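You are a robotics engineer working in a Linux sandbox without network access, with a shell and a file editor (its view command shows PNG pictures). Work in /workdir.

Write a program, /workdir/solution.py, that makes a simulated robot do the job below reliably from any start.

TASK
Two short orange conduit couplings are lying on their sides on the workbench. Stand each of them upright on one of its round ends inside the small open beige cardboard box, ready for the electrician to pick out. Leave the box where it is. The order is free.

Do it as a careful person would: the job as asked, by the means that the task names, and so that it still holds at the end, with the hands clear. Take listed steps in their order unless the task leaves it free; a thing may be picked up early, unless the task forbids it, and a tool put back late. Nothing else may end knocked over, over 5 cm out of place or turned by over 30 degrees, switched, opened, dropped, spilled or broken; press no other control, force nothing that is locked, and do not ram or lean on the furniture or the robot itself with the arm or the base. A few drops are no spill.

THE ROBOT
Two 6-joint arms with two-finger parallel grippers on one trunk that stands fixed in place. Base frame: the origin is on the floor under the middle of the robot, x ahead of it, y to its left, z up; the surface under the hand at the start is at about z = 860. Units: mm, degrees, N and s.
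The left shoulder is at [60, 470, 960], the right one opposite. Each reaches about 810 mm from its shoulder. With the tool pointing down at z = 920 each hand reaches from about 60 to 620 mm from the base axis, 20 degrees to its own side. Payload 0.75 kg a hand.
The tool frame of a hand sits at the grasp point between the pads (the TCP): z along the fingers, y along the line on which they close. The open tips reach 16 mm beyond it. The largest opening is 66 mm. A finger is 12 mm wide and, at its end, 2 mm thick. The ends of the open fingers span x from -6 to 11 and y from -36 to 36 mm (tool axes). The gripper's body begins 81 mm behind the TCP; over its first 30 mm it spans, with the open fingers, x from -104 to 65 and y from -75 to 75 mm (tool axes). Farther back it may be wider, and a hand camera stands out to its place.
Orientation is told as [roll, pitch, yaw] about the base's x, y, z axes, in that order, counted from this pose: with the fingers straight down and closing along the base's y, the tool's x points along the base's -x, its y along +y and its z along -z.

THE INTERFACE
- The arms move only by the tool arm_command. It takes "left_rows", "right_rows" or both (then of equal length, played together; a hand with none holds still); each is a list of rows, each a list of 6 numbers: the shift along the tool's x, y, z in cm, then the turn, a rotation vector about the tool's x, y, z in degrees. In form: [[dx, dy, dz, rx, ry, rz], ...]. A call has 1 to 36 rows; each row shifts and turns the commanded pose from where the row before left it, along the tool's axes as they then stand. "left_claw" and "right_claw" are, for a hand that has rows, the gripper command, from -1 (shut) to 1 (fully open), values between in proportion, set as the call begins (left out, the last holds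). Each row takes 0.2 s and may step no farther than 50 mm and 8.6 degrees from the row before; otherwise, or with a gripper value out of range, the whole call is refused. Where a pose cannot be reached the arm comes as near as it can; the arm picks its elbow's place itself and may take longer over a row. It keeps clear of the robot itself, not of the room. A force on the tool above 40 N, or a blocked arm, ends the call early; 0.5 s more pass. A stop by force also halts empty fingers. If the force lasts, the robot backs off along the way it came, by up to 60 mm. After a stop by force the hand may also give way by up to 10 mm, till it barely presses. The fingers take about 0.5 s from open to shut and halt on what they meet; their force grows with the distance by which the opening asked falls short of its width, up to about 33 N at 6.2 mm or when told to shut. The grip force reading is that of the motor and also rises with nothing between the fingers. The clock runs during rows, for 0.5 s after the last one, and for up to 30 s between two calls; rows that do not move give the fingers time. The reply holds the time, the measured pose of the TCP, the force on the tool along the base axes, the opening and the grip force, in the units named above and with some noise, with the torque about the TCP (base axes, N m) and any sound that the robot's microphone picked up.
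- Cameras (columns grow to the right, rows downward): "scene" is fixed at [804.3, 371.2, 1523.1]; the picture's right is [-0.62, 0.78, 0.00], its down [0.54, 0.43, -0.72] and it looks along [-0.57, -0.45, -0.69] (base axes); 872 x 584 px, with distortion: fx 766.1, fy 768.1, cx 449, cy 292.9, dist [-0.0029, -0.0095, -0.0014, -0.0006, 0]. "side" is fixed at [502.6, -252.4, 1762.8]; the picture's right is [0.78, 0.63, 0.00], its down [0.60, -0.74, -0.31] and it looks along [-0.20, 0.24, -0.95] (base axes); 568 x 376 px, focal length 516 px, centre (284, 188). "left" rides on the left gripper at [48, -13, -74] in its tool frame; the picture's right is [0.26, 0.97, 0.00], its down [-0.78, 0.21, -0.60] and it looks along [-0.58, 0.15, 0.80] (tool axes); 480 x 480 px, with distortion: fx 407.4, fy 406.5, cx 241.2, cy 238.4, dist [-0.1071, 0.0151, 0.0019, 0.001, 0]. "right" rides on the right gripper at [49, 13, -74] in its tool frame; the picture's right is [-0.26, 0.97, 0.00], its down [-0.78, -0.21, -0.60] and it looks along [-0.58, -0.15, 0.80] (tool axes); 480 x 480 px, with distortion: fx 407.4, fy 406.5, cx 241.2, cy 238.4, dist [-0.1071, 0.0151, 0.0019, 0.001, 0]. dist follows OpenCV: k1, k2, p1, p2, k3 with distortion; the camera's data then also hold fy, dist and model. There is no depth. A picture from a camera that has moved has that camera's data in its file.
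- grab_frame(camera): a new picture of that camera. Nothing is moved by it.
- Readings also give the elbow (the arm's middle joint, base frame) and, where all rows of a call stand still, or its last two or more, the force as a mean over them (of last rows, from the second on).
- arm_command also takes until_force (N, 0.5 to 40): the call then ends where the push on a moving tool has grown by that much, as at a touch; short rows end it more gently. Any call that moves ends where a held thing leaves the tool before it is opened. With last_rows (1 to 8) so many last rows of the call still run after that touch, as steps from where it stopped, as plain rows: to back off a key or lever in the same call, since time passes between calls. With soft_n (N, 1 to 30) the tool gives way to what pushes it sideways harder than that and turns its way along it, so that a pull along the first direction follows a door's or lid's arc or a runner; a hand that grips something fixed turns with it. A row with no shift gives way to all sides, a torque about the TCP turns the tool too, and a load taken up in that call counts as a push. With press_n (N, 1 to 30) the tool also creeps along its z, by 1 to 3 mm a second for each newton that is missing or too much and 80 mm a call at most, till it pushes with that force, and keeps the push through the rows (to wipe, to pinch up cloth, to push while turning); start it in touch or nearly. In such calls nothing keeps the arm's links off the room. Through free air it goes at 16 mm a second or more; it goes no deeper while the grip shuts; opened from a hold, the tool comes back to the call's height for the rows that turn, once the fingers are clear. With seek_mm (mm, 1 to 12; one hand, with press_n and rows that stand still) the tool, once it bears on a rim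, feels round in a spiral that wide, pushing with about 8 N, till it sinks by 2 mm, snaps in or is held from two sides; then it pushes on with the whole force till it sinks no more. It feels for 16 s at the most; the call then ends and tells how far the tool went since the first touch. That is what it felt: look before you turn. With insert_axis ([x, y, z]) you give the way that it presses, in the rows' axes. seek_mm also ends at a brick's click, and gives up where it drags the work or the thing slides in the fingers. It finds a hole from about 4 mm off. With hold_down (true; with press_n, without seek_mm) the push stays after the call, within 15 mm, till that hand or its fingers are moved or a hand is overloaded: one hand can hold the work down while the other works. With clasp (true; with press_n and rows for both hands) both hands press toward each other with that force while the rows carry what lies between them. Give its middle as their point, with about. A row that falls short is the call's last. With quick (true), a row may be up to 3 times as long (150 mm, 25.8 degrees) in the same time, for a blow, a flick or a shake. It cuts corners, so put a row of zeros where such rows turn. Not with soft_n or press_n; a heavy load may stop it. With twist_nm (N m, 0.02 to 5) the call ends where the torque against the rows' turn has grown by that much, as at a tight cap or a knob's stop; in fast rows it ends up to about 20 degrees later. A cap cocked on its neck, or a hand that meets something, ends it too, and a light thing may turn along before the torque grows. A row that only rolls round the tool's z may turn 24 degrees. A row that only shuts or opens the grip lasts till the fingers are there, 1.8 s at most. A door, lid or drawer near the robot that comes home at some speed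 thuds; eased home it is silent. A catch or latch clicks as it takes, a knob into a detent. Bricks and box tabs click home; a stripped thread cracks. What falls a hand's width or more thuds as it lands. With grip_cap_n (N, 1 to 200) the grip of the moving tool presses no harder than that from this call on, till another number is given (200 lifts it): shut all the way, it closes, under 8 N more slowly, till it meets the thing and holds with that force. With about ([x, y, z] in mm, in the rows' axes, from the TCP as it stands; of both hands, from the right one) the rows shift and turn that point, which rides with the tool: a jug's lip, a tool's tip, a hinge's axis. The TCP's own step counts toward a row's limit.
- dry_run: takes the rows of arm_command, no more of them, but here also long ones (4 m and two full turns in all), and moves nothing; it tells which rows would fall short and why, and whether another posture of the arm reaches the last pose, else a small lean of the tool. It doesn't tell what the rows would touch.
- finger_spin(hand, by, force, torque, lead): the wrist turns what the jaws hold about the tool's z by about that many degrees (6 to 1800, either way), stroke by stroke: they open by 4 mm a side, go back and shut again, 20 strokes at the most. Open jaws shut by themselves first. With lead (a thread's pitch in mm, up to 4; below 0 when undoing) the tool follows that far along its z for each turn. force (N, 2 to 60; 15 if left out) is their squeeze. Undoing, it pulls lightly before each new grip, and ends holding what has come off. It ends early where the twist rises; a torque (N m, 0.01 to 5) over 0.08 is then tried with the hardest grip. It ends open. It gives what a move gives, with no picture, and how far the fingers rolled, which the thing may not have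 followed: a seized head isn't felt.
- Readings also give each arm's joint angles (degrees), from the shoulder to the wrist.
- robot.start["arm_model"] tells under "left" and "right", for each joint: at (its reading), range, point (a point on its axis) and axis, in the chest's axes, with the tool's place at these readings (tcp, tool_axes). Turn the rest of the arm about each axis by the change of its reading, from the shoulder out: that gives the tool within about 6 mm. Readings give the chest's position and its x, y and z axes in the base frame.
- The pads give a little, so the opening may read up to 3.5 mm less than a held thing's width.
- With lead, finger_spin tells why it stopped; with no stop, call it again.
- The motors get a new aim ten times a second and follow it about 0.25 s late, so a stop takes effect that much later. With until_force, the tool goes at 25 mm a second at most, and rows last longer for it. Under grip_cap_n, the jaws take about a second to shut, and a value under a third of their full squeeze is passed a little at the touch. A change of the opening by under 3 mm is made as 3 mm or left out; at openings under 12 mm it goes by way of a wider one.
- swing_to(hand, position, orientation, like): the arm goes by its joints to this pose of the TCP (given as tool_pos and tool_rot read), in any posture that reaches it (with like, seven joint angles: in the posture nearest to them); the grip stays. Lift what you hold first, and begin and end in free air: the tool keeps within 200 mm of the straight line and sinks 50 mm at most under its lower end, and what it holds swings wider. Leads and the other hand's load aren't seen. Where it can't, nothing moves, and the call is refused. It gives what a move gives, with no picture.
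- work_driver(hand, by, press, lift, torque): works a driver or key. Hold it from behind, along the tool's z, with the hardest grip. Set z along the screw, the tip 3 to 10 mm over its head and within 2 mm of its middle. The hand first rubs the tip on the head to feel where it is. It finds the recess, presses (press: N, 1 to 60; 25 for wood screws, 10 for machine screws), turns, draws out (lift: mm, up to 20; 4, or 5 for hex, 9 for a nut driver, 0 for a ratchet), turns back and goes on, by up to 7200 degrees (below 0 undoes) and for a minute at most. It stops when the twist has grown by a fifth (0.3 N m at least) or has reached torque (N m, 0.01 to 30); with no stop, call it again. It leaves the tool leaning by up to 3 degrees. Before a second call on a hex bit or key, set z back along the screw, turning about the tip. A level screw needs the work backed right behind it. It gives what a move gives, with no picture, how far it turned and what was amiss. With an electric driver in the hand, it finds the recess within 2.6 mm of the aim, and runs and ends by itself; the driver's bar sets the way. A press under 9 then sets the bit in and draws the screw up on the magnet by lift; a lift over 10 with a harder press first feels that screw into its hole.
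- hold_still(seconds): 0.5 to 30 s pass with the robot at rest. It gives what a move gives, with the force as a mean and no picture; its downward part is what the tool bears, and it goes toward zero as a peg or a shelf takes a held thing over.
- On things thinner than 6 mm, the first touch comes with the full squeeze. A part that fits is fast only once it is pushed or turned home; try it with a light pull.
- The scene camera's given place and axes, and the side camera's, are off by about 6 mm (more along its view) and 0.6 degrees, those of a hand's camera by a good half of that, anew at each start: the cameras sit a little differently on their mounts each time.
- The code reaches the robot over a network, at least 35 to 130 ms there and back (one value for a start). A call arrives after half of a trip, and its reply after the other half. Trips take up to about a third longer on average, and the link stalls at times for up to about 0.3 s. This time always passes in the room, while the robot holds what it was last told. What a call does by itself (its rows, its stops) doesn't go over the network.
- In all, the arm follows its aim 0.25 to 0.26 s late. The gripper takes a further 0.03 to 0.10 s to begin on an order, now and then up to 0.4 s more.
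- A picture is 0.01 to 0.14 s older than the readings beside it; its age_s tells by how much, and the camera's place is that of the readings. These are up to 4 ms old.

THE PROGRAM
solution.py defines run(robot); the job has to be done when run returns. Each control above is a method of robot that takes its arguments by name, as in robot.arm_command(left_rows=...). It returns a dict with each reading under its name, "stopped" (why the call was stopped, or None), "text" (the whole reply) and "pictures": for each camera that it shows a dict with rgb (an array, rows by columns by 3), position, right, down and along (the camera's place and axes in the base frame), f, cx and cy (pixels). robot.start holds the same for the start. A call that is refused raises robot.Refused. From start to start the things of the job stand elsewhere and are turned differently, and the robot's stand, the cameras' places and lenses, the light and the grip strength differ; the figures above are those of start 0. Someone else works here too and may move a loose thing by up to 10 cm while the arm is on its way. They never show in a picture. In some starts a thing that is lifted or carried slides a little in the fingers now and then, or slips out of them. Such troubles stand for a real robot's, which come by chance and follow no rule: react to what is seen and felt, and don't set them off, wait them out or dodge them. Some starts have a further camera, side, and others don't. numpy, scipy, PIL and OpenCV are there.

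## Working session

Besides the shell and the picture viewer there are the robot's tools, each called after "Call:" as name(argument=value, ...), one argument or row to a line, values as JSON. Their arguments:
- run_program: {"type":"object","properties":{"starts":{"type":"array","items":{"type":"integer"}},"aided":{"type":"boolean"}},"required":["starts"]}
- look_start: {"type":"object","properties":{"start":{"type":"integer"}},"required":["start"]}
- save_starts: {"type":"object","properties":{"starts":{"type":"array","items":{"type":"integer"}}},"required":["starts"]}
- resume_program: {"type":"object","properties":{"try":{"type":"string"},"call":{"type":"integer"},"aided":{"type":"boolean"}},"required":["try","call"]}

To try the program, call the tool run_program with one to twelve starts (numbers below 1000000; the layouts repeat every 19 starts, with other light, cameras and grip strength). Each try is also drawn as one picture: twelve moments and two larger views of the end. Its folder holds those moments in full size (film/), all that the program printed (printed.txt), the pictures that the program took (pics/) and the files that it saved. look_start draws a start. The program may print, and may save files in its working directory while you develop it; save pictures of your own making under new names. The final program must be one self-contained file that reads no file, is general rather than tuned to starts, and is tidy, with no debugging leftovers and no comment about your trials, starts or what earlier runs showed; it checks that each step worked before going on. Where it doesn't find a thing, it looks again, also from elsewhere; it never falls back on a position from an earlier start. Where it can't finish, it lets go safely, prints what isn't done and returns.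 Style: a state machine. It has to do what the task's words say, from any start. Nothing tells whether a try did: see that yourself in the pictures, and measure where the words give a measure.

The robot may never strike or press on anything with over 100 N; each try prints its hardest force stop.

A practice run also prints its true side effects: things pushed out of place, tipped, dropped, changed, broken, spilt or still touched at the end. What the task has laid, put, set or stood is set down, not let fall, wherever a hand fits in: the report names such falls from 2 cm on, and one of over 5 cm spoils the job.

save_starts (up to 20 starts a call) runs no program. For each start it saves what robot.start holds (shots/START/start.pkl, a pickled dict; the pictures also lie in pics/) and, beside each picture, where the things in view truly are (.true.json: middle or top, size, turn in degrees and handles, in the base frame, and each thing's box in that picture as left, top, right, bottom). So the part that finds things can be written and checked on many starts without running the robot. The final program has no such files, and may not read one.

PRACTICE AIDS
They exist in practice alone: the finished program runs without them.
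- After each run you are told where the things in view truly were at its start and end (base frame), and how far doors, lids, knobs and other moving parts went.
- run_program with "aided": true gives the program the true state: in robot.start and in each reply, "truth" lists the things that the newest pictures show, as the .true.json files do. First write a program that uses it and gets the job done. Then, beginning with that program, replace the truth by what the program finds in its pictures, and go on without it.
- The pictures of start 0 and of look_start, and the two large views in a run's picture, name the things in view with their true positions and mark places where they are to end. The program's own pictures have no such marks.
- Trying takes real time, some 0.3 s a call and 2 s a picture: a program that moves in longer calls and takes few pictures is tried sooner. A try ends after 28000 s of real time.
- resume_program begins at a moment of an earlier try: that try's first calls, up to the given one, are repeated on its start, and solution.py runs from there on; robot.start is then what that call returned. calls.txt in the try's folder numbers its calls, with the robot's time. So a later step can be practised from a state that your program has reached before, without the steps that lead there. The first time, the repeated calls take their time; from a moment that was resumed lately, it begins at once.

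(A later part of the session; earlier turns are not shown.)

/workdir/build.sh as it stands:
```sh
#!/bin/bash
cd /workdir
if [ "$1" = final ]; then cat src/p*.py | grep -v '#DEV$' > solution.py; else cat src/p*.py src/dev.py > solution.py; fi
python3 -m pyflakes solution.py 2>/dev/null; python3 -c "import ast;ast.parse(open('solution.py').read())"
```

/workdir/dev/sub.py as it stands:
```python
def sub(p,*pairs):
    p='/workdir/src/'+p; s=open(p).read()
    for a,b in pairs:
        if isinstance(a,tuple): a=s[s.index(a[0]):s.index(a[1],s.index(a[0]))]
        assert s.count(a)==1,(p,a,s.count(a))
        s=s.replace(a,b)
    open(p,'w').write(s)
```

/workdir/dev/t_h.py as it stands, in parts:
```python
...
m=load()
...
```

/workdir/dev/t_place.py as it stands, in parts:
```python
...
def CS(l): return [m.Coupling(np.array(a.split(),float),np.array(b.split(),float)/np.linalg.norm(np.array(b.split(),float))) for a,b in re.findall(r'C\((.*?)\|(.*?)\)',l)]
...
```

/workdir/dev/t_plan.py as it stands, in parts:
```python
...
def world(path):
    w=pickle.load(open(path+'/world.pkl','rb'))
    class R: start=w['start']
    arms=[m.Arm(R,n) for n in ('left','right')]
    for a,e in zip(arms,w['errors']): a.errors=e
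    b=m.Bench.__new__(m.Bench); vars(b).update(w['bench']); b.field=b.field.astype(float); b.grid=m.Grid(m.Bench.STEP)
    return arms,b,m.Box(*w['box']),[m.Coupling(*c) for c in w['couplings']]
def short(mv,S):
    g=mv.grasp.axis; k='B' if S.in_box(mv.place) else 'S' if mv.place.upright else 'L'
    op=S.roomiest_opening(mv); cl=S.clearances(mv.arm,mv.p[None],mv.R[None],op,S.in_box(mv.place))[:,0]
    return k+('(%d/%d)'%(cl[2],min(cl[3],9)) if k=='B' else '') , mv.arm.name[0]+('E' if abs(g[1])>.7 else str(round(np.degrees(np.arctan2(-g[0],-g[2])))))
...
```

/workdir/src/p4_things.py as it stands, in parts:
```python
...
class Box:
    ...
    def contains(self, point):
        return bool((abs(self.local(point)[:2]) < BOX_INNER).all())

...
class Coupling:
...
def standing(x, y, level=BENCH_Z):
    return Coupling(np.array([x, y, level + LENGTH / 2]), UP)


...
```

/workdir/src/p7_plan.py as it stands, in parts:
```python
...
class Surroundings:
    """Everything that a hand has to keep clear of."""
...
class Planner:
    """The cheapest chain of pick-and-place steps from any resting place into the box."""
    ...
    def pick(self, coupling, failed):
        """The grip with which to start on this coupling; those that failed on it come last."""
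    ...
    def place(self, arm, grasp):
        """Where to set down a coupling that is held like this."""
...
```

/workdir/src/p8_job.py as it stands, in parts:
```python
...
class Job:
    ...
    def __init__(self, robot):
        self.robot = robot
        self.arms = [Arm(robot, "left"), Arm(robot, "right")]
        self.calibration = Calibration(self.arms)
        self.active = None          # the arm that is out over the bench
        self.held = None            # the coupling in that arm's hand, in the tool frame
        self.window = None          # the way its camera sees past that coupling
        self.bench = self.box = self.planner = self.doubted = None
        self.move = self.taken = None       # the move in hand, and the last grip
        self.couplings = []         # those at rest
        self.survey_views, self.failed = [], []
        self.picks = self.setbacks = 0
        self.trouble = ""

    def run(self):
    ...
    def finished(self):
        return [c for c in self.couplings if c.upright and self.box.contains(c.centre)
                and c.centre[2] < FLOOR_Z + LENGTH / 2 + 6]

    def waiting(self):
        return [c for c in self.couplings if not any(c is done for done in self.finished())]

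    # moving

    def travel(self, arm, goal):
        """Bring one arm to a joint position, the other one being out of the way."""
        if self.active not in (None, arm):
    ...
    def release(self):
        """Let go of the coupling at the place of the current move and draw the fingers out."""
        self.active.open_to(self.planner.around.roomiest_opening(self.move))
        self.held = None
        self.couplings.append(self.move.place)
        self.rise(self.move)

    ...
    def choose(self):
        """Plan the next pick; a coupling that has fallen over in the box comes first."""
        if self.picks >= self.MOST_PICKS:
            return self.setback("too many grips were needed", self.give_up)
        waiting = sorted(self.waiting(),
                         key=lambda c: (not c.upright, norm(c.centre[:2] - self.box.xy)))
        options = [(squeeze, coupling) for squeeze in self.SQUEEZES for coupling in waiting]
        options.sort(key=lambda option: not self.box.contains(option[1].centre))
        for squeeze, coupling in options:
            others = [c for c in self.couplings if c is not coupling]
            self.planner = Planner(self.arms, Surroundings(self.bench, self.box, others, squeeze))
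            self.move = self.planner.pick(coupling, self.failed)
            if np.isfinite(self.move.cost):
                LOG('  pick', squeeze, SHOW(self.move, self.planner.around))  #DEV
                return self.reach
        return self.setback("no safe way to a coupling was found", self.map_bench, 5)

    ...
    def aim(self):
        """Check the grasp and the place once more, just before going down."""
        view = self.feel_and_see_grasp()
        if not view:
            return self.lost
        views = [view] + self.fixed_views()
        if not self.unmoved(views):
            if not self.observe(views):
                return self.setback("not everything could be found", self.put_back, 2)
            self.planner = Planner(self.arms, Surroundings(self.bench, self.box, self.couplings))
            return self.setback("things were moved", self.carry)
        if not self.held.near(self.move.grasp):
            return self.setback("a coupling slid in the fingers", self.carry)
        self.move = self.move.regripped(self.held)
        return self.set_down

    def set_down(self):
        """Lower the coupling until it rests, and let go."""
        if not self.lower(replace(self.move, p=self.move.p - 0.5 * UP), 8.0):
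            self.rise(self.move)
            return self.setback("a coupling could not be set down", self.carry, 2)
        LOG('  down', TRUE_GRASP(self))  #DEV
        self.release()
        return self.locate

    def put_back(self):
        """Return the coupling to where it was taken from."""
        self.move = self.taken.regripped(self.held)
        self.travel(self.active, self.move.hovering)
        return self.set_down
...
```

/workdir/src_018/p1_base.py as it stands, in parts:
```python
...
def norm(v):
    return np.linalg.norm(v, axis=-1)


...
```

```bash
cd /workdir && grep "  pick\|  place\|SETBACK\|  held\|INJECT" runs/019_start4001/log.txt | sed 's/ c\[[0-9].*//' | cut -c1-160; grep "  pick\|  place" runs/019_start4085/log.txt | cut -c1-120
```

```text
[93#47] INJECT stale couplings C(537.7 102.6 873.0|0.38 0.92 0.00) C(399.8 -166.0 873.0|0.66 0.75 0.00)
[93#47]   pick 0.0 left END lie[538. 103.] tilt 40 op 65 cl [ 4 35 12 99] c 5.2 q [ 43.  33.  86. -33.  25.  37.]
[111#51] SETBACK things were moved
[124#60]   pick 0.0 left -41 lie[483. 154.] tilt 49 op 46 cl [ 4 19 93 99] c 4.7 q [  20.   49.   59.   43.   88. -120.]
[145#71]   held 25.5 C(-7.4 -0.0 19.3|0.66 -0.00 -0.75) C(-7.9 -0.0 19.4|0.67 0.00 -0.74) C(485.6 153.6 936.9|0.59 0.81 -0.01)
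[145#71]   place left -42 stand[432.   4.] tilt 42 op 46 cl [28 43 13 99] c 3.7 q [ 47.  30.  89.  31.  25. 127.]
[154#74]   held 25.5 C(-7.9 -0.0 19.4|0.67 0.00 -0.74) C(-9.5 0.0 23.3|0.58 -0.00 -0.81) C(433.6 4.0 942.2|-0.04 0.10 0.99)
[154#75] SETBACK a coupling slid in the fingers
[154#76]   held 25.5 C(-9.5 0.0 23.3|0.58 -0.00 -0.81) C(-10.0 -0.0 24.7|0.57 -0.00 -0.82) C(433.8 3.5 940.7|-0.05 0.11 0.99)
[154#76]   place left -35 box[22.  0.] tilt 35 op 35 cl [38 71  2 99] c 3.5 q [ 43.  40.  66.  11.  41. 150.]
[157#78]   held 25.5 C(-10.0 -0.0 24.7|0.57 -0.00 -0.82) C(-10.2 -0.0 24.8|0.57 -0.00 -0.82) C(517.4 19.5 949.7|0.00 -0.01 1.00)
[176#93]   pick 0.0 right 56 lie[ 393. -197.] tilt 34 op 46 cl [ 4 11 99 99] c 4.2 q [  43.    6.  128.  -30.   14. -140.]
[202#106]   held 25.5 C(8.3 -0.0 12.5|-0.83 0.00 -0.56) C(8.5 -0.0 12.4|-0.84 -0.00 -0.55) C(391.2 -196.5 939.1|-0.86 -0.50 -0.01)
[202#106]   place right 57 stand[444. -68.] tilt 57 op 46 cl [20 20 43 66] c 2.7 q [ 64.  47.  65. -58.  80. 110.]
[212#109]   held 25.5 C(8.5 -0.0 12.4|-0.84 -0.00 -0.55) C(8.7 -0.0 13.0|-0.86 -0.00 -0.51) C(444.3 -69.7 943.1|0.05 -0.02 1.00)
[227#120]   pick 0.0 left 41 stand[444. -68.] tilt 41 op 46 cl [27 57 24 47] c 2.3 q [ 55.  41.  67.   2.  30. -13.]
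[256#134] INJECT stale box B(445.5 -44.7 114.1)
[256#135]   held 25.5 C(11.9 0.0 19.9|-0.66 0.00 -0.75) C(9.7 0.0 19.1|-0.69 0.00 -0.72) C(444.0 -68.9 947.4|0.02 -0.05 1.00)
[256#135]   place left 44 box[-14. -14.] tilt 44 op 32 cl [29 54  0 51] c 1.6 q [ 62.  47.  57. -43.  49.  59.]
[262#137]   held 25.5 C(9.7 0.0 19.1|-0.69 0.00 -0.72) C(9.5 0.0 18.7|-0.71 0.00 -0.71) C(464.4 -49.8 951.6|0.02 -0.01 1.00)
[277#150] SETBACK things were moved
[277#151]   held 25.5 C(9.5 0.0 18.7|-0.71 0.00 -0.71) C(9.2 0.0 19.5|-0.71 0.00 -0.71) C(426.1 -60.6 993.2|-0.32 0.74 0.59)
[277#151]   place left 45 stand[444. -68.] tilt 45 op 46 cl [25 47 22 47] c 2.6 q [ 54.  39.  73.   7.  22. -19.]
[287#153]   held 25.5 C(9.2 0.0 19.5|-0.71 0.00 -0.71) C(9.7 -0.0 20.9|-0.73 0.00 -0.68) C(442.5 -68.5 946.8|0.01 -0.03 1.00)
[306#168]   pick 0.0 left 41 stand[446. -72.] tilt 41 op 46 cl [27 52 25 48] c 2.3 q [ 55.  42.  65.   2.  31. -14.]
[324#179]   held 25.5 C(10.8 0.0 19.3|-0.65 0.00 -0.76) C(9.5 0.0 18.5|-0.68 0.00 -0.73) C(444.0 -75.3 950.3|0.03 -0.03 1.00)
[324#179]   place left 43 stand[444. -68.] tilt 43 op 46 cl [25 50 23 48] c 2.6 q [ 55.  40.  71.   4.  26. -15.]
[325#181]   held 25.5 C(9.5 0.0 18.5|-0.68 0.00 -0.73) C(9.5 0.0 18.2|-0.70 -0.00 -0.72) C(443.1 -68.5 944.7|0.01 -0.02 1.00)
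[348#200]   pick 0.0 left 41 stand[445. -70.] tilt 41 op 46 cl [27 54 24 47] c 2.4 q [ 55.  42.  66.   2.  31. -14.]
[368#213]   held 25.5 C(11.9 0.0 17.6|-0.66 -0.00 -0.75) C(10.1 0.0 18.0|-0.67 0.00 -0.74) C(444.4 -71.1 948.9|0.01 -0.02 1.00)
[368#213]   place left 42 stand[444. -68.] tilt 42 op 46 cl [25 53 23 47] c 2.6 q [ 55.  41.  69.   3.  28. -14.]
[369#215]   held 25.5 C(10.1 0.0 18.0|-0.67 0.00 -0.74) C(10.0 0.0 18.5|-0.68 0.00 -0.74) C(443.6 -69.1 944.9|0.01 -0.01 1.00)
[392#235]   pick 0.0 left 41 stand[445. -70.] tilt 41 op 46 cl [27 54 24 47] c 2.4 q [ 55.  42.  66.   2.  31. -14.]
[411#247]   held 25.5 C(10.6 0.0 18.9|-0.66 -0.00 -0.75) C(8.4 0.0 18.1|-0.69 0.00 -0.73) C(444.1 -70.1 950.4|0.03 -0.04 1.00)
[411#247]   place left 43 stand[444. -68.] tilt 43 op 46 cl [24 49 22 48] c 2.6 q [ 55.  40.  71.   4.  25. -15.]
[412#249]   held 25.5 C(8.4 0.0 18.1|-0.69 0.00 -0.73) C(8.2 0.0 17.8|-0.71 -0.00 -0.71) C(443.5 -66.6 945.7|0.02 -0.03 1.00)
[432#265]   pick 0.0 left 41 stand[444. -69.] tilt 41 op 46 cl [27 56 24 48] c 2.4 q [ 55.  41.  67.   3.  30. -14.]
[453#279]   held 25.5 C(11.8 -0.0 19.8|-0.66 -0.00 -0.75) C(11.6 0.0 20.0|-0.69 0.00 -0.73) C(446.1 -67.9 945.8|0.02 -0.04 1.00)
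[453#279]   place left 43 box[-22.   0.] tilt 43 op 32 cl [31 47 -1  4] c 1.9 q [ 43.  46.  59.  16.  34. -33.]
[455#281]   held 25.5 C(11.6 0.0 20.0|-0.69 0.00 -0.73) C(11.6 -0.0 20.0|-0.70 0.00 -0.72) C(539.3 -15.5 952.5|-0.00 -0.01 1.00)
[95#45]   pick 0.0 left 46 lie[371. 154.] tilt 44 op 46 cl [ 4 13 99 99] c 4.1 q [ 24.  17. 117.  65.  48.  63.]
[130#60]   pick 0.0 left 46 lie[468. 179.] tilt 44 op 46 cl [ 4 13 99 99] c 4.1 q [ 17.  25. 104.  61.  49.  72.]
[149#72]   place left 47 box[-14. -14.] tilt 47 op 32 cl [28 34  0 99] c 3.2 q [ 48.  43.  65. -23.  29.  33.]
[173#86]   place left 48 stand[516.  76.] tilt 48 op 46 cl [24 42 26 99] c 3.7 q [ 26.  43.  66.  55.  63. -94.]
[213#108]   pick 0.0 left 41 stand[517.  76.] tilt 41 op 46 cl [27 57 10 99] c 3.4 q [40. 29. 87. -5. 23.  9.]
[238#122]   place left 43 box[-14. -14.] tilt 43 op 34 cl [31 33  1 99] c 2.4 q [47. 41. 67.  2. 30. -1.]
[278#146]   pick 0.0 right 78 lie[ 421. -238.] tilt 12 op 43 cl [ 5  6 99 99] c 5.7 q [  36.   15.  107.   -6.   49. -12
[295#157]   place right 78 lie[ 384. -128.] tilt 12 op 46 cl [ 4 34 54 90] c 4.0 q [ 51.  31.  80.  -7.  72. -66.]
[315#173]   pick 0.0 left -46 lie[ 382. -129.] tilt 44 op 46 cl [ 4 28 57 94] c 3.6 q [61. 42. 70. -1. 24.  3.]
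[344#186]   place left -47 stand[420.   4.] tilt 47 op 46 cl [25 27 23 61] c 2.6 q [ 66.  46.  61. -46.  72. -86.]
[369#205]   pick 0.0 left 26 stand[422.   4.] tilt 26 op 46 cl [28 81 22 66] c 2.3 q [52. 33. 75. -1. 47.  6.]
[393#220]   place left 28 box[ 7. 14.] tilt 28 op 33 cl [32 57  1  9] c 1.3 q [ 51.  45.  52. -15.  60.  40.]
```

View /workdir/runs/019_start4001/map.png

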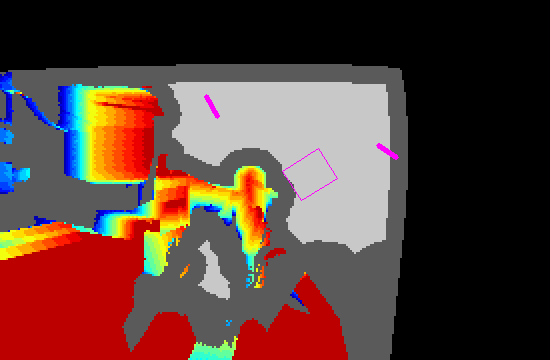

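```bash
cd /workdir && python3 - <<'EOF'
import sys; sys.path.insert(0,'dev')
from sub import sub
sub('p8_job.py',
("""        self.picks = self.setbacks = 0
""","""        self.picks = self.setbacks = 0
        self.leeway = 0.0           # clearance given up after grips that led nowhere
"""),
("""    def waiting(self):
        return [c for c in self.couplings if not any(c is done for done in self.finished())]
""","""    def waiting(self):
        return [c for c in self.couplings if not any(c is done for done in self.finished())]

    def replan(self, others, squeeze=0.0):
        around = Surroundings(self.bench, self.box, others, squeeze + self.leeway)
        self.planner = Planner(self.arms, around)
"""),
("""            others = [c for c in self.couplings if c is not coupling]
            self.planner = Planner(self.arms, Surroundings(self.bench, self.box, others, squeeze))
""","""            self.replan([c for c in self.couplings if c is not coupling], squeeze)
"""),
("""            self.planner = Planner(self.arms, Surroundings(self.bench, self.box, self.couplings))
""","""            self.replan(list(self.couplings))
"""),
("""        self.release()
        return self.locate
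""","""        self.release()
        if self.box.contains(self.move.place.centre):
            self.leeway = 0.0
        elif self.move.cost > self.taken.cost:
            self.leeway = min(self.leeway + 2.0, 6.0)
        return self.locate
"""))
EOF
./build.sh; cat > dev/t_loop.py <<'EOF'
from t_plan import *
arms,b,box,cs=world('runs/019_start4001')
first=m.standing(518.5,17.5,m.FLOOR_Z)
l=[x for x in open('runs/019_start4001/log.txt') if '  observe' in x][-2]; print(l)
from t_place import CS
first=[c for c in CS(l) if box.contains(c.centre)][0]
arms[0].q=np.array([55,41,67,3,30,-14.])
for sq in (0,2,4):
    P=m.Planner(arms,m.Surroundings(b,box,[first],sq))
    mv=P.pick(m.standing(444,-69),[]); print(sq,'pick',short(mv,P.around),round(mv.cost,2))
    for c,a in (((9.5,0,18.5),(-.68,0,-.73)),((10.1,0,18),(-.67,0,-.74)),((8.4,0,18.1),(-.69,0,-.73))):
        pl=P.place(arms[0],m.Coupling(np.array(c),np.array(a)/m.norm(np.array(a)))); print('   ',short(pl,P.around),round(pl.cost,2))
EOF
python3 dev/t_loop.py
```

```text
[432#265]   observe 2 B(528.4 0.6 121.4) C(518.6 17.6 886.5|0.00 0.00 1.00) C(444.5 -69.2 882.5|0.00 0.00 1.00) 2

0 pick ('S', 'l41') 2.34
    ('S', 'l43') 2.51
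    ('S', 'l42') 2.51
    ('S', 'l43') 2.51
2 pick ('S', 'l41') 1.89
    ('B(-2/3)', 'l43') 1.89
    ('B(-2/4)', 'l42') 1.84
    ('B(-2/3)', 'l43') 1.93
4 pick ('S', 'l41') 1.66
    ('B(-2/2)', 'l43') 1.38
    ('B(-2/2)', 'l42') 1.37
    ('B(-2/2)', 'l43') 1.38
```

```bash
cd /workdir && sed -i "s/^MODE = .*/MODE = 'drop box'/" src/dev.py && ./build.sh; grep -n "^MODE" solution.py
```

```text
1740:MODE = 'drop box'
```

Call:
run_program(
  starts=[913,954,4118,4157],
  aided=true,
)

```text
start 913: the program ran to its end; ended at 340 s after 164 calls; force stops 0; side effects: none; picture: runs/020_start913/film.png
truly, at the start (base frame, mm): conduit coupling middle [470.0, -98.0, 873.0], turned 105.0 degrees; small open box middle [436.0, 14.0, 885.0], turned 60.0 degrees; conduit coupling middle [628.0, 116.0, 873.0], turned 150.0 degrees; battery charger middle [500.0, -340.0, 889.0], turned -180.0 degrees; cordless drill direction switch middle [620.0, -25.0, 896.0], turned to 0.0 degrees (shut 0.0, open 40.0); cordless drill middle [627.0, -124.0, 891.0], turned 0.0 degrees
truly, at the end (base frame, mm): conduit coupling middle [442.0, 41.0, 877.0], turned 149.0 degrees; small open box middle [436.0, 14.0, 885.0], turned 60.0 degrees; conduit coupling middle [433.0, 7.0, 886.0], turned -95.0 degrees; battery charger plug middle [425.0, -538.0, 1020.0], turned -180.0 degrees; battery charger cord middle [448.0, -492.0, 894.0]; battery charger middle [500.0, -340.0, 889.0], turned -180.0 degrees
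truly, parts that move: cordless drill direction switch turns from 0 (shut) to 40 (open) degrees: 0 at the start, 0 to 0 on the way, 0 at the end; cordless drill chuck turns from 0 (shut) to 360 (open) degrees: 0 at the start, 0 to 0 on the way, 0 at the end; cordless drill trigger slides from 0 (shut) to 7 (open) mm: -0 at the start, -0 to -0 on the way, -0 at the end; impact driver direction switch turns from 0 (shut) to 40 (open) degrees: 0 at the start, 0 to 0 on the way, 0 at the end; brad nailer trigger slides from 0 (shut) to 7 (open) mm: -0 at the start, -0 to -0 on the way, -0 at the end; impact driver chuck turns from 0 (shut) to 360 (open) degrees: 0 at the start, 0 to 0 on the way, 0 at the end
Not done: 1 of 2 couplings stand in the box; no safe way to a coupling was found.

start 954: the program ran to its end; ended at 916 s after 514 calls; force stops 0; side effects: none; picture: runs/020_start954/film.png
truly, at the start (base frame, mm): conduit coupling middle [468.0, 7.0, 873.0], turned -130.0 degrees; small open box middle [353.0, 48.0, 885.0], turned -62.0 degrees; conduit coupling middle [578.0, 43.0, 873.0], turned -65.0 degrees; cordless drill direction switch middle [520.0, -75.0, 896.0], turned to 0.0 degrees (shut 0.0, open 40.0); cordless drill middle [527.0, -174.0, 891.0], turned 0.0 degrees; cordless drill trigger middle [558.0, -170.0, 891.0], slid to -0.0 (shut 0.0, open 7.0); battery pack middle [524.0, -285.0, 891.0], turned 0.0 degrees; battery charger middle [400.0, -390.0, 889.0], turned -180.0 degrees; cordless drill chuck middle [615.0, -120.0, 891.0], turned to 0.0 degrees (shut 0.0, open 360.0); glue block middle [670.0, 147.0, 875.0], turned 0.0 degrees; pack one charge check button middle [579.0, -286.0, 879.0], slid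 to -0.0 (shut 0.0, open 4.0)
truly, at the end (base frame, mm): conduit coupling middle [373.0, 41.0, 877.0], turned 109.0 degrees; small open box middle [367.0, 39.0, 885.0], turned -43.0 degrees; conduit coupling middle [578.0, 43.0, 873.0], turned -65.0 degrees; battery charger plug middle [325.0, -588.0, 1020.0], turned -180.0 degrees; battery charger middle [400.0, -390.0, 889.0], turned -180.0 degrees; battery charger cord middle [348.0, -542.0, 894.0]; battery pack middle [524.0, -285.0, 891.0], turned 0.0 degrees; pack one charge check button middle [579.0, -286.0, 879.0], slid to -0.0 (shut 0.0, open 4.0); cordless drill middle [527.0, -174.0, 891.0], turned 0.0 degrees; cordless drill trigger middle [558.0, -170.0, 891.0], slid to -0.0 (shut 0.0, open 7.0); brad nailer middle [650.0, -419.0, 891.0], turned 0.0 degrees; battery pack middle [624.0, -515.0, 891.0], turned 0.0 degrees
truly, parts that move: cordless drill direction switch turns from 0 (shut) to 40 (open) degrees: 0 at the start, 0 to 0 on the way, 0 at the end; cordless drill trigger slides from 0 (shut) to 7 (open) mm: -0 at the start, -0 to -0 on the way, -0 at the end; cordless drill chuck turns from 0 (shut) to 360 (open) degrees: 0 at the start, 0 to 0 on the way, 0 at the end; pack one charge check button slides from 0 (shut) to 4 (open) mm: -0 at the start, -0 to -0 on the way, -0 at the end; impact driver direction switch turns from 0 (shut) to 40 (open) degrees: 0 at the start, 0 to 0 on the way, 0 at the end; brad nailer trigger slides from 0 (shut) to 7 (open) mm: -0 at the start, -0 to -0 on the way, -0 at the end; nailer safety nose slides from 0 (shut) to 6 (open) mm: -0 at the start, -0 to -0 on the way, -0 at the end; impact driver trigger slides from 0 (shut) to 7 (open) mm: -0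 at the start, -0 to -0 on the way, -0 at the end
Not done: 0 of 2 couplings stand in the box; too many grips were needed.

start 4118: the program ran to its end; ended at 233 s after 105 calls; force stops 0; side effects: none; picture: runs/020_start4118/film.png
truly, at the start (base frame, mm): conduit coupling middle [383.0, -112.0, 873.0], turned -37.0 degrees; small open box middle [425.0, -18.0, 885.0], turned -168.0 degrees; conduit coupling middle [516.0, 157.0, 873.0], turned -153.0 degrees; cordless drill direction switch middle [620.0, -25.0, 896.0], turned to 0.0 degrees (shut 0.0, open 40.0); battery charger middle [500.0, -340.0, 889.0], turned -180.0 degrees; cordless drill middle [627.0, -124.0, 891.0], turned 0.0 degrees; battery pack middle [624.0, -235.0, 891.0], turned 0.0 degrees; cordless drill trigger middle [658.0, -120.0, 891.0], slid to -0.0 (shut 0.0, open 7.0)
truly, at the end (base frame, mm): conduit coupling middle [450.0, -20.0, 877.0], turned -77.0 degrees; small open box middle [425.0, -18.0, 885.0], turned -168.0 degrees; conduit coupling middle [419.0, -28.0, 886.0], turned -78.0 degrees; battery charger plug middle [425.0, -538.0, 1020.0], turned -180.0 degrees; battery charger cord middle [448.0, -492.0, 894.0]; battery charger middle [500.0, -340.0, 889.0], turned -180.0 degrees
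truly, parts that move: cordless drill direction switch turns from 0 (shut) to 40 (open) degrees: 0 at the start, 0 to 0 on the way, 0 at the end; cordless drill trigger slides from 0 (shut) to 7 (open) mm: -0 at the start, -0 to -0 on the way, -0 at the end; cordless drill chuck turns from 0 (shut) to 360 (open) degrees: 0 at the start, 0 to 0 on the way, 0 at the end; pack one charge check button slides from 0 (shut) to 4 (open) mm: -0 at the start, -0 to -0 on the way, -0 at the end; brad nailer trigger slides from 0 (shut) to 7 (open) mm: -0 at the start, -0 to -0 on the way, -0 at the end
Not done: 1 of 2 couplings stand in the box; no safe way to a coupling was found.

start 4157: the program ran to its end; ended at 617 s after 324 calls; force stops 3, the hardest at 50 N; side effects: none; picture: runs/020_start4157/film.png
truly, at the start (base frame, mm): conduit coupling middle [423.0, -62.0, 873.0], turned -76.0 degrees; small open box middle [380.0, 158.0, 885.0], turned 108.0 degrees; conduit coupling middle [584.0, 182.0, 873.0], turned 133.0 degrees; cordless drill direction switch middle [570.0, -25.0, 896.0], turned to 0.0 degrees (shut 0.0, open 40.0); cordless drill middle [577.0, -124.0, 891.0], turned 0.0 degrees; cordless drill trigger middle [608.0, -120.0, 891.0], slid to -0.0 (shut 0.0, open 7.0); battery charger middle [450.0, -340.0, 889.0], turned -180.0 degrees; battery pack middle [574.0, -235.0, 891.0], turned 0.0 degrees; glue block middle [690.0, 100.0, 875.0], turned 0.0 degrees; cordless drill chuck middle [665.0, -70.0, 891.0], turned to 0.0 degrees (shut 0.0, open 360.0); pack one charge check button middle [629.0, -236.0, 879.0], slid to -0.0 (shut 0.0, open 4.0)
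truly, at the end (base frame, mm): conduit coupling middle [376.0, 145.0, 886.0], turned 146.0 degrees; small open box middle [384.0, 157.0, 885.0], turned 104.0 degrees; conduit coupling middle [369.0, 180.0, 878.0], turned -167.0 degrees; battery charger plug middle [375.0, -538.0, 1020.0], turned -180.0 degrees; battery charger cord middle [398.0, -492.0, 894.0]; battery charger middle [450.0, -340.0, 889.0], turned -180.0 degrees; battery pack middle [574.0, -235.0, 891.0], turned 0.0 degrees
truly, parts that move: cordless drill direction switch turns from 0 (shut) to 40 (open) degrees: 0 at the start, 0 to 0 on the way, 0 at the end; cordless drill trigger slides from 0 (shut) to 7 (open) mm: -0 at the start, -0 to -0 on the way, -0 at the end; cordless drill chuck turns from 0 (shut) to 360 (open) degrees: 0 at the start, 0 to 0 on the way, 0 at the end; pack one charge check button slides from 0 (shut) to 4 (open) mm: -0 at the start, -0 to -0 on the way, -0 at the end; impact driver direction switch turns from 0 (shut) to 40 (open) degrees: 0 at the start, 0 to 0 on the way, 0 at the end; brad nailer trigger slides from 0 (shut) to 7 (open) mm: -0 at the start, -0 to -0 on the way, -0 at the end; nailer safety nose slides from 0 (shut) to 6 (open) mm: -0 at the start, -0 to -0 on the way, -0 at the end; impact driver chuck turns from 0 (shut) to 360 (open) degrees: 0 at the start, 0 to 0 on the way, 0 at the end
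Not done: 1 of 2 couplings stand in the box; no safe way to a coupling was found.
```

```bash
cd /workdir && grep "  pick\|SETBACK\|gripped\|INJECT\|blocked\|   low\|settled\|STOP" runs/020_start954/log.txt | sed -n '/INJECT/,$p' | cut -c1-130 | head -42; echo; grep "  pick\|SETBACK\|gripped\|INJECT\|blocked\|settled\|STOP\|  observe" runs/020_start4157/log.txt | sed -n '/INJECT/,$p' | cut -c1-150 | head -40; grep "SETBACK things" -B12 -A8 runs/018_start2206/log.txt | grep "box\|gone\|observe" | cut -c1-150
```

```text
[166#85] INJECT drop c[361, 49, 877] y93.0 t121 s[353, 48, 885] y-62.0 t0 c[578, 43, 873] y-65.0 t0
[169#86] SETBACK a coupling slipped out of the fingers
[183#96]   pick 5.0 left END box[-3. -8.] tilt 10 op 51 cl [ 9 82 -6 99] c 4.9 q [58. 33. 75. -9. 66. 66.]
[207#107]    settled [ 1.  -0.9  5.3]
[208#108]    low [ 1.3 -1.3 11.9]
[209#109]    low [ 1.6 -1.6 11.4]
[211#110]    low [ 1.5 -1.6 11.5]
[213#111] SETBACK a coupling could not be gripped
[227#121]   pick 5.0 left END box[-2. -7.] tilt 1 op 51 cl [13 95 -6 99] c 4.7 q [  55.   36.   69.    1.   74. -118.]
[249#132]    settled [ 0.9 -0.2  3. ]
[250#133]    low [ 1.2 -0.8  9.2]
[251#134]    low [ 1.2 -1.   9.1]
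[252#135]    low [ 1.3 -1.1  9.1]
[254#136] SETBACK a coupling could not be gripped
[268#146]   pick 5.0 left -78 box[-2. -7.] tilt 9 op 32 cl [12 85 -7 99] c 5.3 q [ 57.  44.  54.  -4.  88. 153.]
[294#156]    settled [0.1 0.5 1. ]
[298#159]    low [ 1.  -1.1  8.1]
[299#160]    low [ 1.  -1.1  8.1]
[300#161]    low [ 0.9 -1.1  8.1]
[302#162] SETBACK a coupling could not be gripped
[314#172]   pick 5.0 left 90 box[-1. -7.] tilt 0 op 32 cl [10 91 -7 99] c 5.3 q [ 55.  38.  66.   1.  75. -29.]
[338#183]    settled [ 0.6 -0.3  3.3]
[339#184]    low [ 0.9 -0.7 10.1]
[340#185]    low [ 1.7 -1.3  9.7]
[341#186]    low [ 1.7 -1.4  9.6]
[344#187] SETBACK a coupling could not be gripped
[356#197]   pick 5.0 left END box[-2. -5.] tilt 10 op 51 cl [ 9 82 -7 99] c 6.6 q [57. 34. 74. -9. 67. 69.]
[383#209]    settled [ 0.7 -1.5  4.7]
[384#210]    low [ 0.7 -1.8 11.7]
[385#211]    low [ 0.8 -1.9 11.7]
[386#212]    low [ 0.7 -2.  11.6]
[388#213] SETBACK a coupling could not be gripped
[402#223]   pick 5.0 left 90 box[-2. -5.] tilt 0 op 32 cl [10 91 -7 99] c 6.7 q [ 54.  38.  65.   1.  75. -25.]
[423#234]    settled [ 0.7 -0.3  3.2]
[424#235]    low [ 1.  -0.7  9.8]
[425#236]    low [ 1.1 -0.9  9.8]
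[426#237]    low [ 1.  -0.9  9.7]
[428#238] SETBACK a coupling could not be gripped
[441#248]   pick 5.0 left 90 box[-1. -5.] tilt 0 op 32 cl [10 91 -7 99] c 8.1 q [ 54.  38.  66.   1.  75. -25.]
[467#261]    settled [ 0.1 -0.6  3.4]
[468#262]    low [ 0.5 -1.  10. ]
[469#263]    low [ 0.5 -1.  10. ]

[131#62] INJECT drop c[423, -62, 873] y-76.0 t0 s[380, 158, 885] y109.0 t0 c[364, 179, 877] y-161.0 t148
[133#63] SETBACK a coupling slipped out of the fingers
[141#69]   observe 3 B(383.5 158.6 108.6) C(368.7 178.3 877.0|0.95 0.31 0.00) C(425.7 -62.6 873.0|-0.23 0.97 0.00) 2
[150#75]   observe 6 B(384.0 157.5 108.3) C(369.0 178.8 877.0|0.95 0.32 0.00) C(425.7 -62.6 873.0|-0.23 0.97 0.00) 2
[150#75]   pick 12.0 left END box[25.  8.] tilt 10 op 51 cl [  9  82 -15  99] c 5.3 q [ 44.  25.  89.  -3.  77. 157.]
[182#85] STOP left stopped in row 5 (left hand): the force on the tool passed its limit at 50 N (the readings are from after the stop); the commanded 
[183#86]    blocked 7.0 [-0.5  0.9 31.5]
[184#87] SETBACK a coupling could not be gripped
[190#93]   observe 3 B(385.6 157.3 108.1) C(426.0 -62.1 873.0|-0.23 0.97 0.00) C(370.7 178.9 877.0|0.95 0.30 0.00) 2
[198#97]   observe 5 B(385.4 157.3 108.0) C(370.7 178.9 877.0|0.95 0.30 0.00) C(426.0 -62.1 873.0|-0.23 0.97 0.00) 2
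[198#97]   pick 12.0 left END box[25.  7.] tilt 10 op 51 cl [  9  82 -15  99] c 5.2 q [ 40.  16. 104.   8.  54. -34.]
[225#107]    settled [ 0.8 -0.6  3.4]
[226#108] STOP left stopped in row 4 (left hand): the force on the tool passed its limit at 48 N (the readings are from after the stop); the commanded
[227#109]    blocked 7.0 [ 0.8 -1.2 33.5]
[228#110] SETBACK a coupling could not be gripped
[237#116]   observe 3 B(384.4 156.8 107.7) C(425.9 -62.7 873.0|-0.23 0.97 0.00) C(371.4 176.9 877.0|0.95 0.30 0.00) 2
[246#122]   observe 6 B(386.1 155.9 107.9) C(371.3 177.5 877.0|0.95 0.31 0.00) C(425.9 -62.7 873.0|-0.23 0.97 0.00) 2
[246#122]   pick 12.0 left END box[25.  7.] tilt 10 op 51 cl [  9  82 -15  99] c 6.7 q [ 44.  26.  88.  -3.  78. 156.]
[277#131] STOP left stopped in row 4 (left hand): the force on the tool passed its limit at 49 N (the readings are from after the stop); the commanded
[278#132]    blocked 7.0 [ 1.  -0.2 32.8]
[279#133] SETBACK a coupling could not be gripped
[286#139]   observe 3 B(387.2 155.2 107.8) C(426.0 -62.2 873.0|-0.23 0.97 0.00) C(372.0 177.1 877.0|0.95 0.30 0.00) 2
[294#143]   observe 5 B(387.0 155.2 107.8) C(372.0 177.1 877.0|0.95 0.30 0.00) C(426.1 -62.1 873.0|-0.23 0.97 0.00) 2
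[294#143]   pick 12.0 left END box[25.  8.] tilt 10 op 51 cl [  9  82 -15  99] c 6.7 q [ 40.  16. 104.   8.  54. -34.]
[322#154]   gripped 47.5 C(3.0 -0.5 9.0|0.00 1.00 -0.00)
[342#167]   observe 6 None 0
[347#170]   observe 7 None 0
[352#173]   observe 8 None 0
[356#176]   observe 9 None 0
[362#179]   observe 10 None 0
[369#182]   observe 11 None 0
[374#185]   observe 12 None 0
[374#186]   observe 12 None 0
[383#189]   observe 13 None 0
[391#194] SETBACK not everything could be found
[405#201]    blocked 7.0 [ 1.8 -2.1  7.6]
[407#202] SETBACK a coupling could not be set down
[421#214]    settled [ 1.1 -0.9  4.4]
[427#218] SETBACK a coupling could not be set down
[428#222] SETBACK a coupling slid in the fingers
[212#109]   place left 46 box[-15.  15.] tilt 46 op 34 cl [28 49  0 99] c 2.2 q [ 31.  48.  56.  44.  58. -73.]
[219#112]     box (B(534.6 54.1 166.9) 0.24) (B(318.7 380.8 44.3) 0.35)
[233#120]     box (B(534.5 54.4 163.9) 0.83)
[233#120]   observe 6 B(534.5 54.4 163.9) C(602.6 -214.0 873.0|0.72 0.69 0.00) 1
[242#124]     box (B(536.4 57.3 164.0) 0.61)
```

```bash
cd /workdir && ls && cat build.sh && wc -l src/* && cat src/dev.py
```

```text
backup_012_dev.py
backup_018_dev.py
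build.sh
dev
pics
runs
shots
solution.py
src
src_012
src_018
start0
t1.py
t2.py
t3.py
t4.py
t5.py
t6.py
t7.py
t8.py
#!/bin/bash
cd /workdir
if [ "$1" = final ]; then cat src/p*.py | grep -v '#DEV$' > solution.py; else cat src/p*.py src/dev.py > solution.py; fi
python3 -m pyflakes solution.py 2>/dev/null; python3 -c "import ast;ast.parse(open('solution.py').read())"
   85 src/dev.py
  102 src/p1_base.py
  214 src/p2_arm.py
  214 src/p3_view.py
  185 src/p4_things.py
  235 src/p5_couplings.py
   86 src/p6_bench.py
  220 src/p7_plan.py
  423 src/p8_job.py
 1764 total
import pickle, time, traceback
np.set_printoptions(precision=1, suppress=True, linewidth=250)
_log = open('log.txt', 'w')
_t0 = time.time()
_last = {}
def _f(x):
    if isinstance(x, (float, np.floating)): return round(float(x), 2)
    if isinstance(x, Coupling): return 'C(%.1f %.1f %.1f|%.2f %.2f %.2f)' % (*x.centre, *x.axis)
    if isinstance(x, Box): return 'B(%.1f %.1f %.1f)' % (*x.xy, x.yaw)
    if isinstance(x, tuple): return '(' + ' '.join(str(_f(y)) for y in x) + ')'
    return x
def LOG(*a):
    print(f"[{_last.get('clock', 0):.0f}#{_last.get('n', 0)}]", *[_f(x) for x in a], file=_log, flush=True)
_forces = open('forces.txt', 'w')
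def FORCE(arm, reply):
    print(_last.get('n', 0), arm.name, *arm.q.round(1), *reply[arm.name + '_contact_force'], int(bool(reply['stopped'])), file=_forces, flush=True)
def _things():
    return [t for t in _last.get('truth') or [] if 'coupling' in t['name'] or 'open box' in t['name']]
def TRUTH(job):
    return ' '.join('%s%s y%s t%s' % (t['name'][0], [round(c) for c in t['centre']], t.get('yaw'), t.get('tilt')) for t in _things())
def TRUE_GRASP(job):
    return TRUTH(job)
def SHOW(mv, S):
    R = mv.R; op = S.roomiest_opening(mv)
    cl = S.clearances(mv.arm, mv.p[None], R[None], op, S.in_box(mv.place))[:, 0]
    kind = 'box' + str(S.box.local(mv.place.centre)[:2].round()) if S.in_box(mv.place) else ('stand' if mv.place.upright else 'lie') + str(mv.place.centre[:2].round())
    g = mv.grasp.axis
    return f"{mv.arm.name} {'END' if abs(g[1]) > .7 else round(np.degrees(np.arctan2(-g[0], -g[2])))} {kind} tilt {np.degrees(np.arccos(-R[2,2])):.0f} op {op:.0f} cl {np.minimum(cl,99).round().astype(int)} c {mv.cost:.1f} q {mv.arm.solve(mv.p, R).round()}"
def SAVE(job):
    h = job.bench.debug[3]; im = cv2.applyColorMap((h * 3).astype(np.uint8), cv2.COLORMAP_JET); im[h == 0] = 90; im[job.bench.room > 36] = 200; im[~job.bench.debug[2]] = 0
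    im = cv2.resize(im, None, fx=2, fy=2, interpolation=cv2.INTER_NEAREST)
    px = lambda p: tuple(((p[:2] - job.bench.grid.origin) / 2)[::-1].astype(int).tolist())
    cv2.polylines(im, [np.array([px(c) for c in job.box.corners(BOX_INNER + 3, 0)])], True, (255, 0, 255), 1)
    for c in job.couplings: cv2.line(im, px(c.centre - c.axis * 22), px(c.centre + c.axis * 22), (255, 0, 255), 3)
    cv2.imwrite('map.png', im)
    pickle.dump(dict(bench=job.bench, box=(job.box.xy, job.box.yaw), couplings=[(c.centre, c.axis) for c in job.couplings], errors=[a.errors for a in job.arms], scene=job.calibration.scene_error, start={k: v for k, v in job.robot.start.items()}) | dict(bench={k: (v.astype(np.float16) if k == 'field' else v) for k, v in vars(job.bench).items() if k != 'grid'}), open('world.pkl', 'wb'))
class Spy:
    def __init__(s, robot): s._r = robot; s.start = robot.start; s.Refused = robot.Refused; s.meta = []
    def __getattr__(s, name):
        f = getattr(s._r, name)
        def call(**k):
            r = f(**k); _last['n'] = _last.get('n', 0) + 1
            for key in ('truth', 'clock'):
                if r.get(key): _last[key] = r[key]
            for n in ('left', 'right'):
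                if n + '_width' in r: _last[n] = r[n + '_width']
            if name == 'grab_frame':
                pic = r['pictures'][k['camera']]
                s.meta.append(dict(n=_last['n'], camera=k['camera'], pic={a: b for a, b in pic.items() if a != 'rgb'}, width=_last.get(k['camera']), truth=r.get('truth')))
            elif 'sound' in r['text'].lower() or 'thud' in r['text']: LOG('SOUND', [l for l in r['text'].split('\n') if 'sound' in l.lower() or 'thud' in l])
            return r
        return call
_run = run
def run(robot):
    spy = Spy(robot)
    try: _run(spy)
    except Exception:
        LOG('CRASH', traceback.format_exc()); raise
    finally:
        pickle.dump(spy.meta, open('meta.pkl', 'wb')); LOG('END real', time.time() - _t0)
MODE = 'drop box'
def INJECT(job, state):
    if not MODE: return state
    st = _last.setdefault('inj', dict(rng=np.random.default_rng(int(abs(sum(job.robot.start['left_tool_pos'])) * 10)), done=set()))
    rng, done, name = st['rng'], st['done'], state.__name__
    def offset(p, room, others):
        for _ in range(500):
            d = turn(2, rng.uniform(0, 360))[:, 0] * rng.uniform(12, 100)
            if job.bench.room_at((p + d)[None])[0] > room and all(norm((p + d - o)[:2]) > 95 for o in others): return d
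        return np.zeros(3)
    if 'stale' in MODE and name == 'choose' and 'c' not in done:
        done.add('c')
        job.couplings = [lying(*(c.centre + offset(c.centre, 35, [job.box.centre]))[:2], heading(c.axis) + rng.uniform(-20, 20)) for c in job.couplings]
        LOG('INJECT stale couplings', *job.couplings)
    if 'stale' in MODE and name == 'carry' and 'b' not in done and job.planner.around.in_box(job.planner.place(job.active, job.held).place):
        done.add('b'); job.box = Box(job.box.xy + offset(job.box.centre, 40, [c.centre for c in job.couplings])[:2], job.box.yaw + rng.uniform(-15, 15))
        job.planner = Planner(job.arms, Surroundings(job.bench, job.box, job.couplings)); LOG('INJECT stale box', job.box)
    if 'drop' in MODE and name == 'aim' and 'd' not in done and job.box.contains(job.move.place.centre) == ('box' in MODE) and ('second' not in MODE or job.finished()):
        done.add('d'); arm = job.active
        if 'box' in MODE:
            p, R = arm.pose(); c = job.held.moved(p, R).centre
            T = max((from_vector(R[:, 1] * a) for a in (30, -30)), key=lambda T: arm.solve(c + T @ (p - c), T @ R)[2] + 300 * min(arm.solve(c + T @ (p - c), T @ R)[4] - 15, 0))
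            arm.slide(c + T @ (p - c) + 5 * UP, T @ R)
        arm.open_to(50); arm.grip(); LOG('INJECT drop', TRUTH(job))
    return state
```

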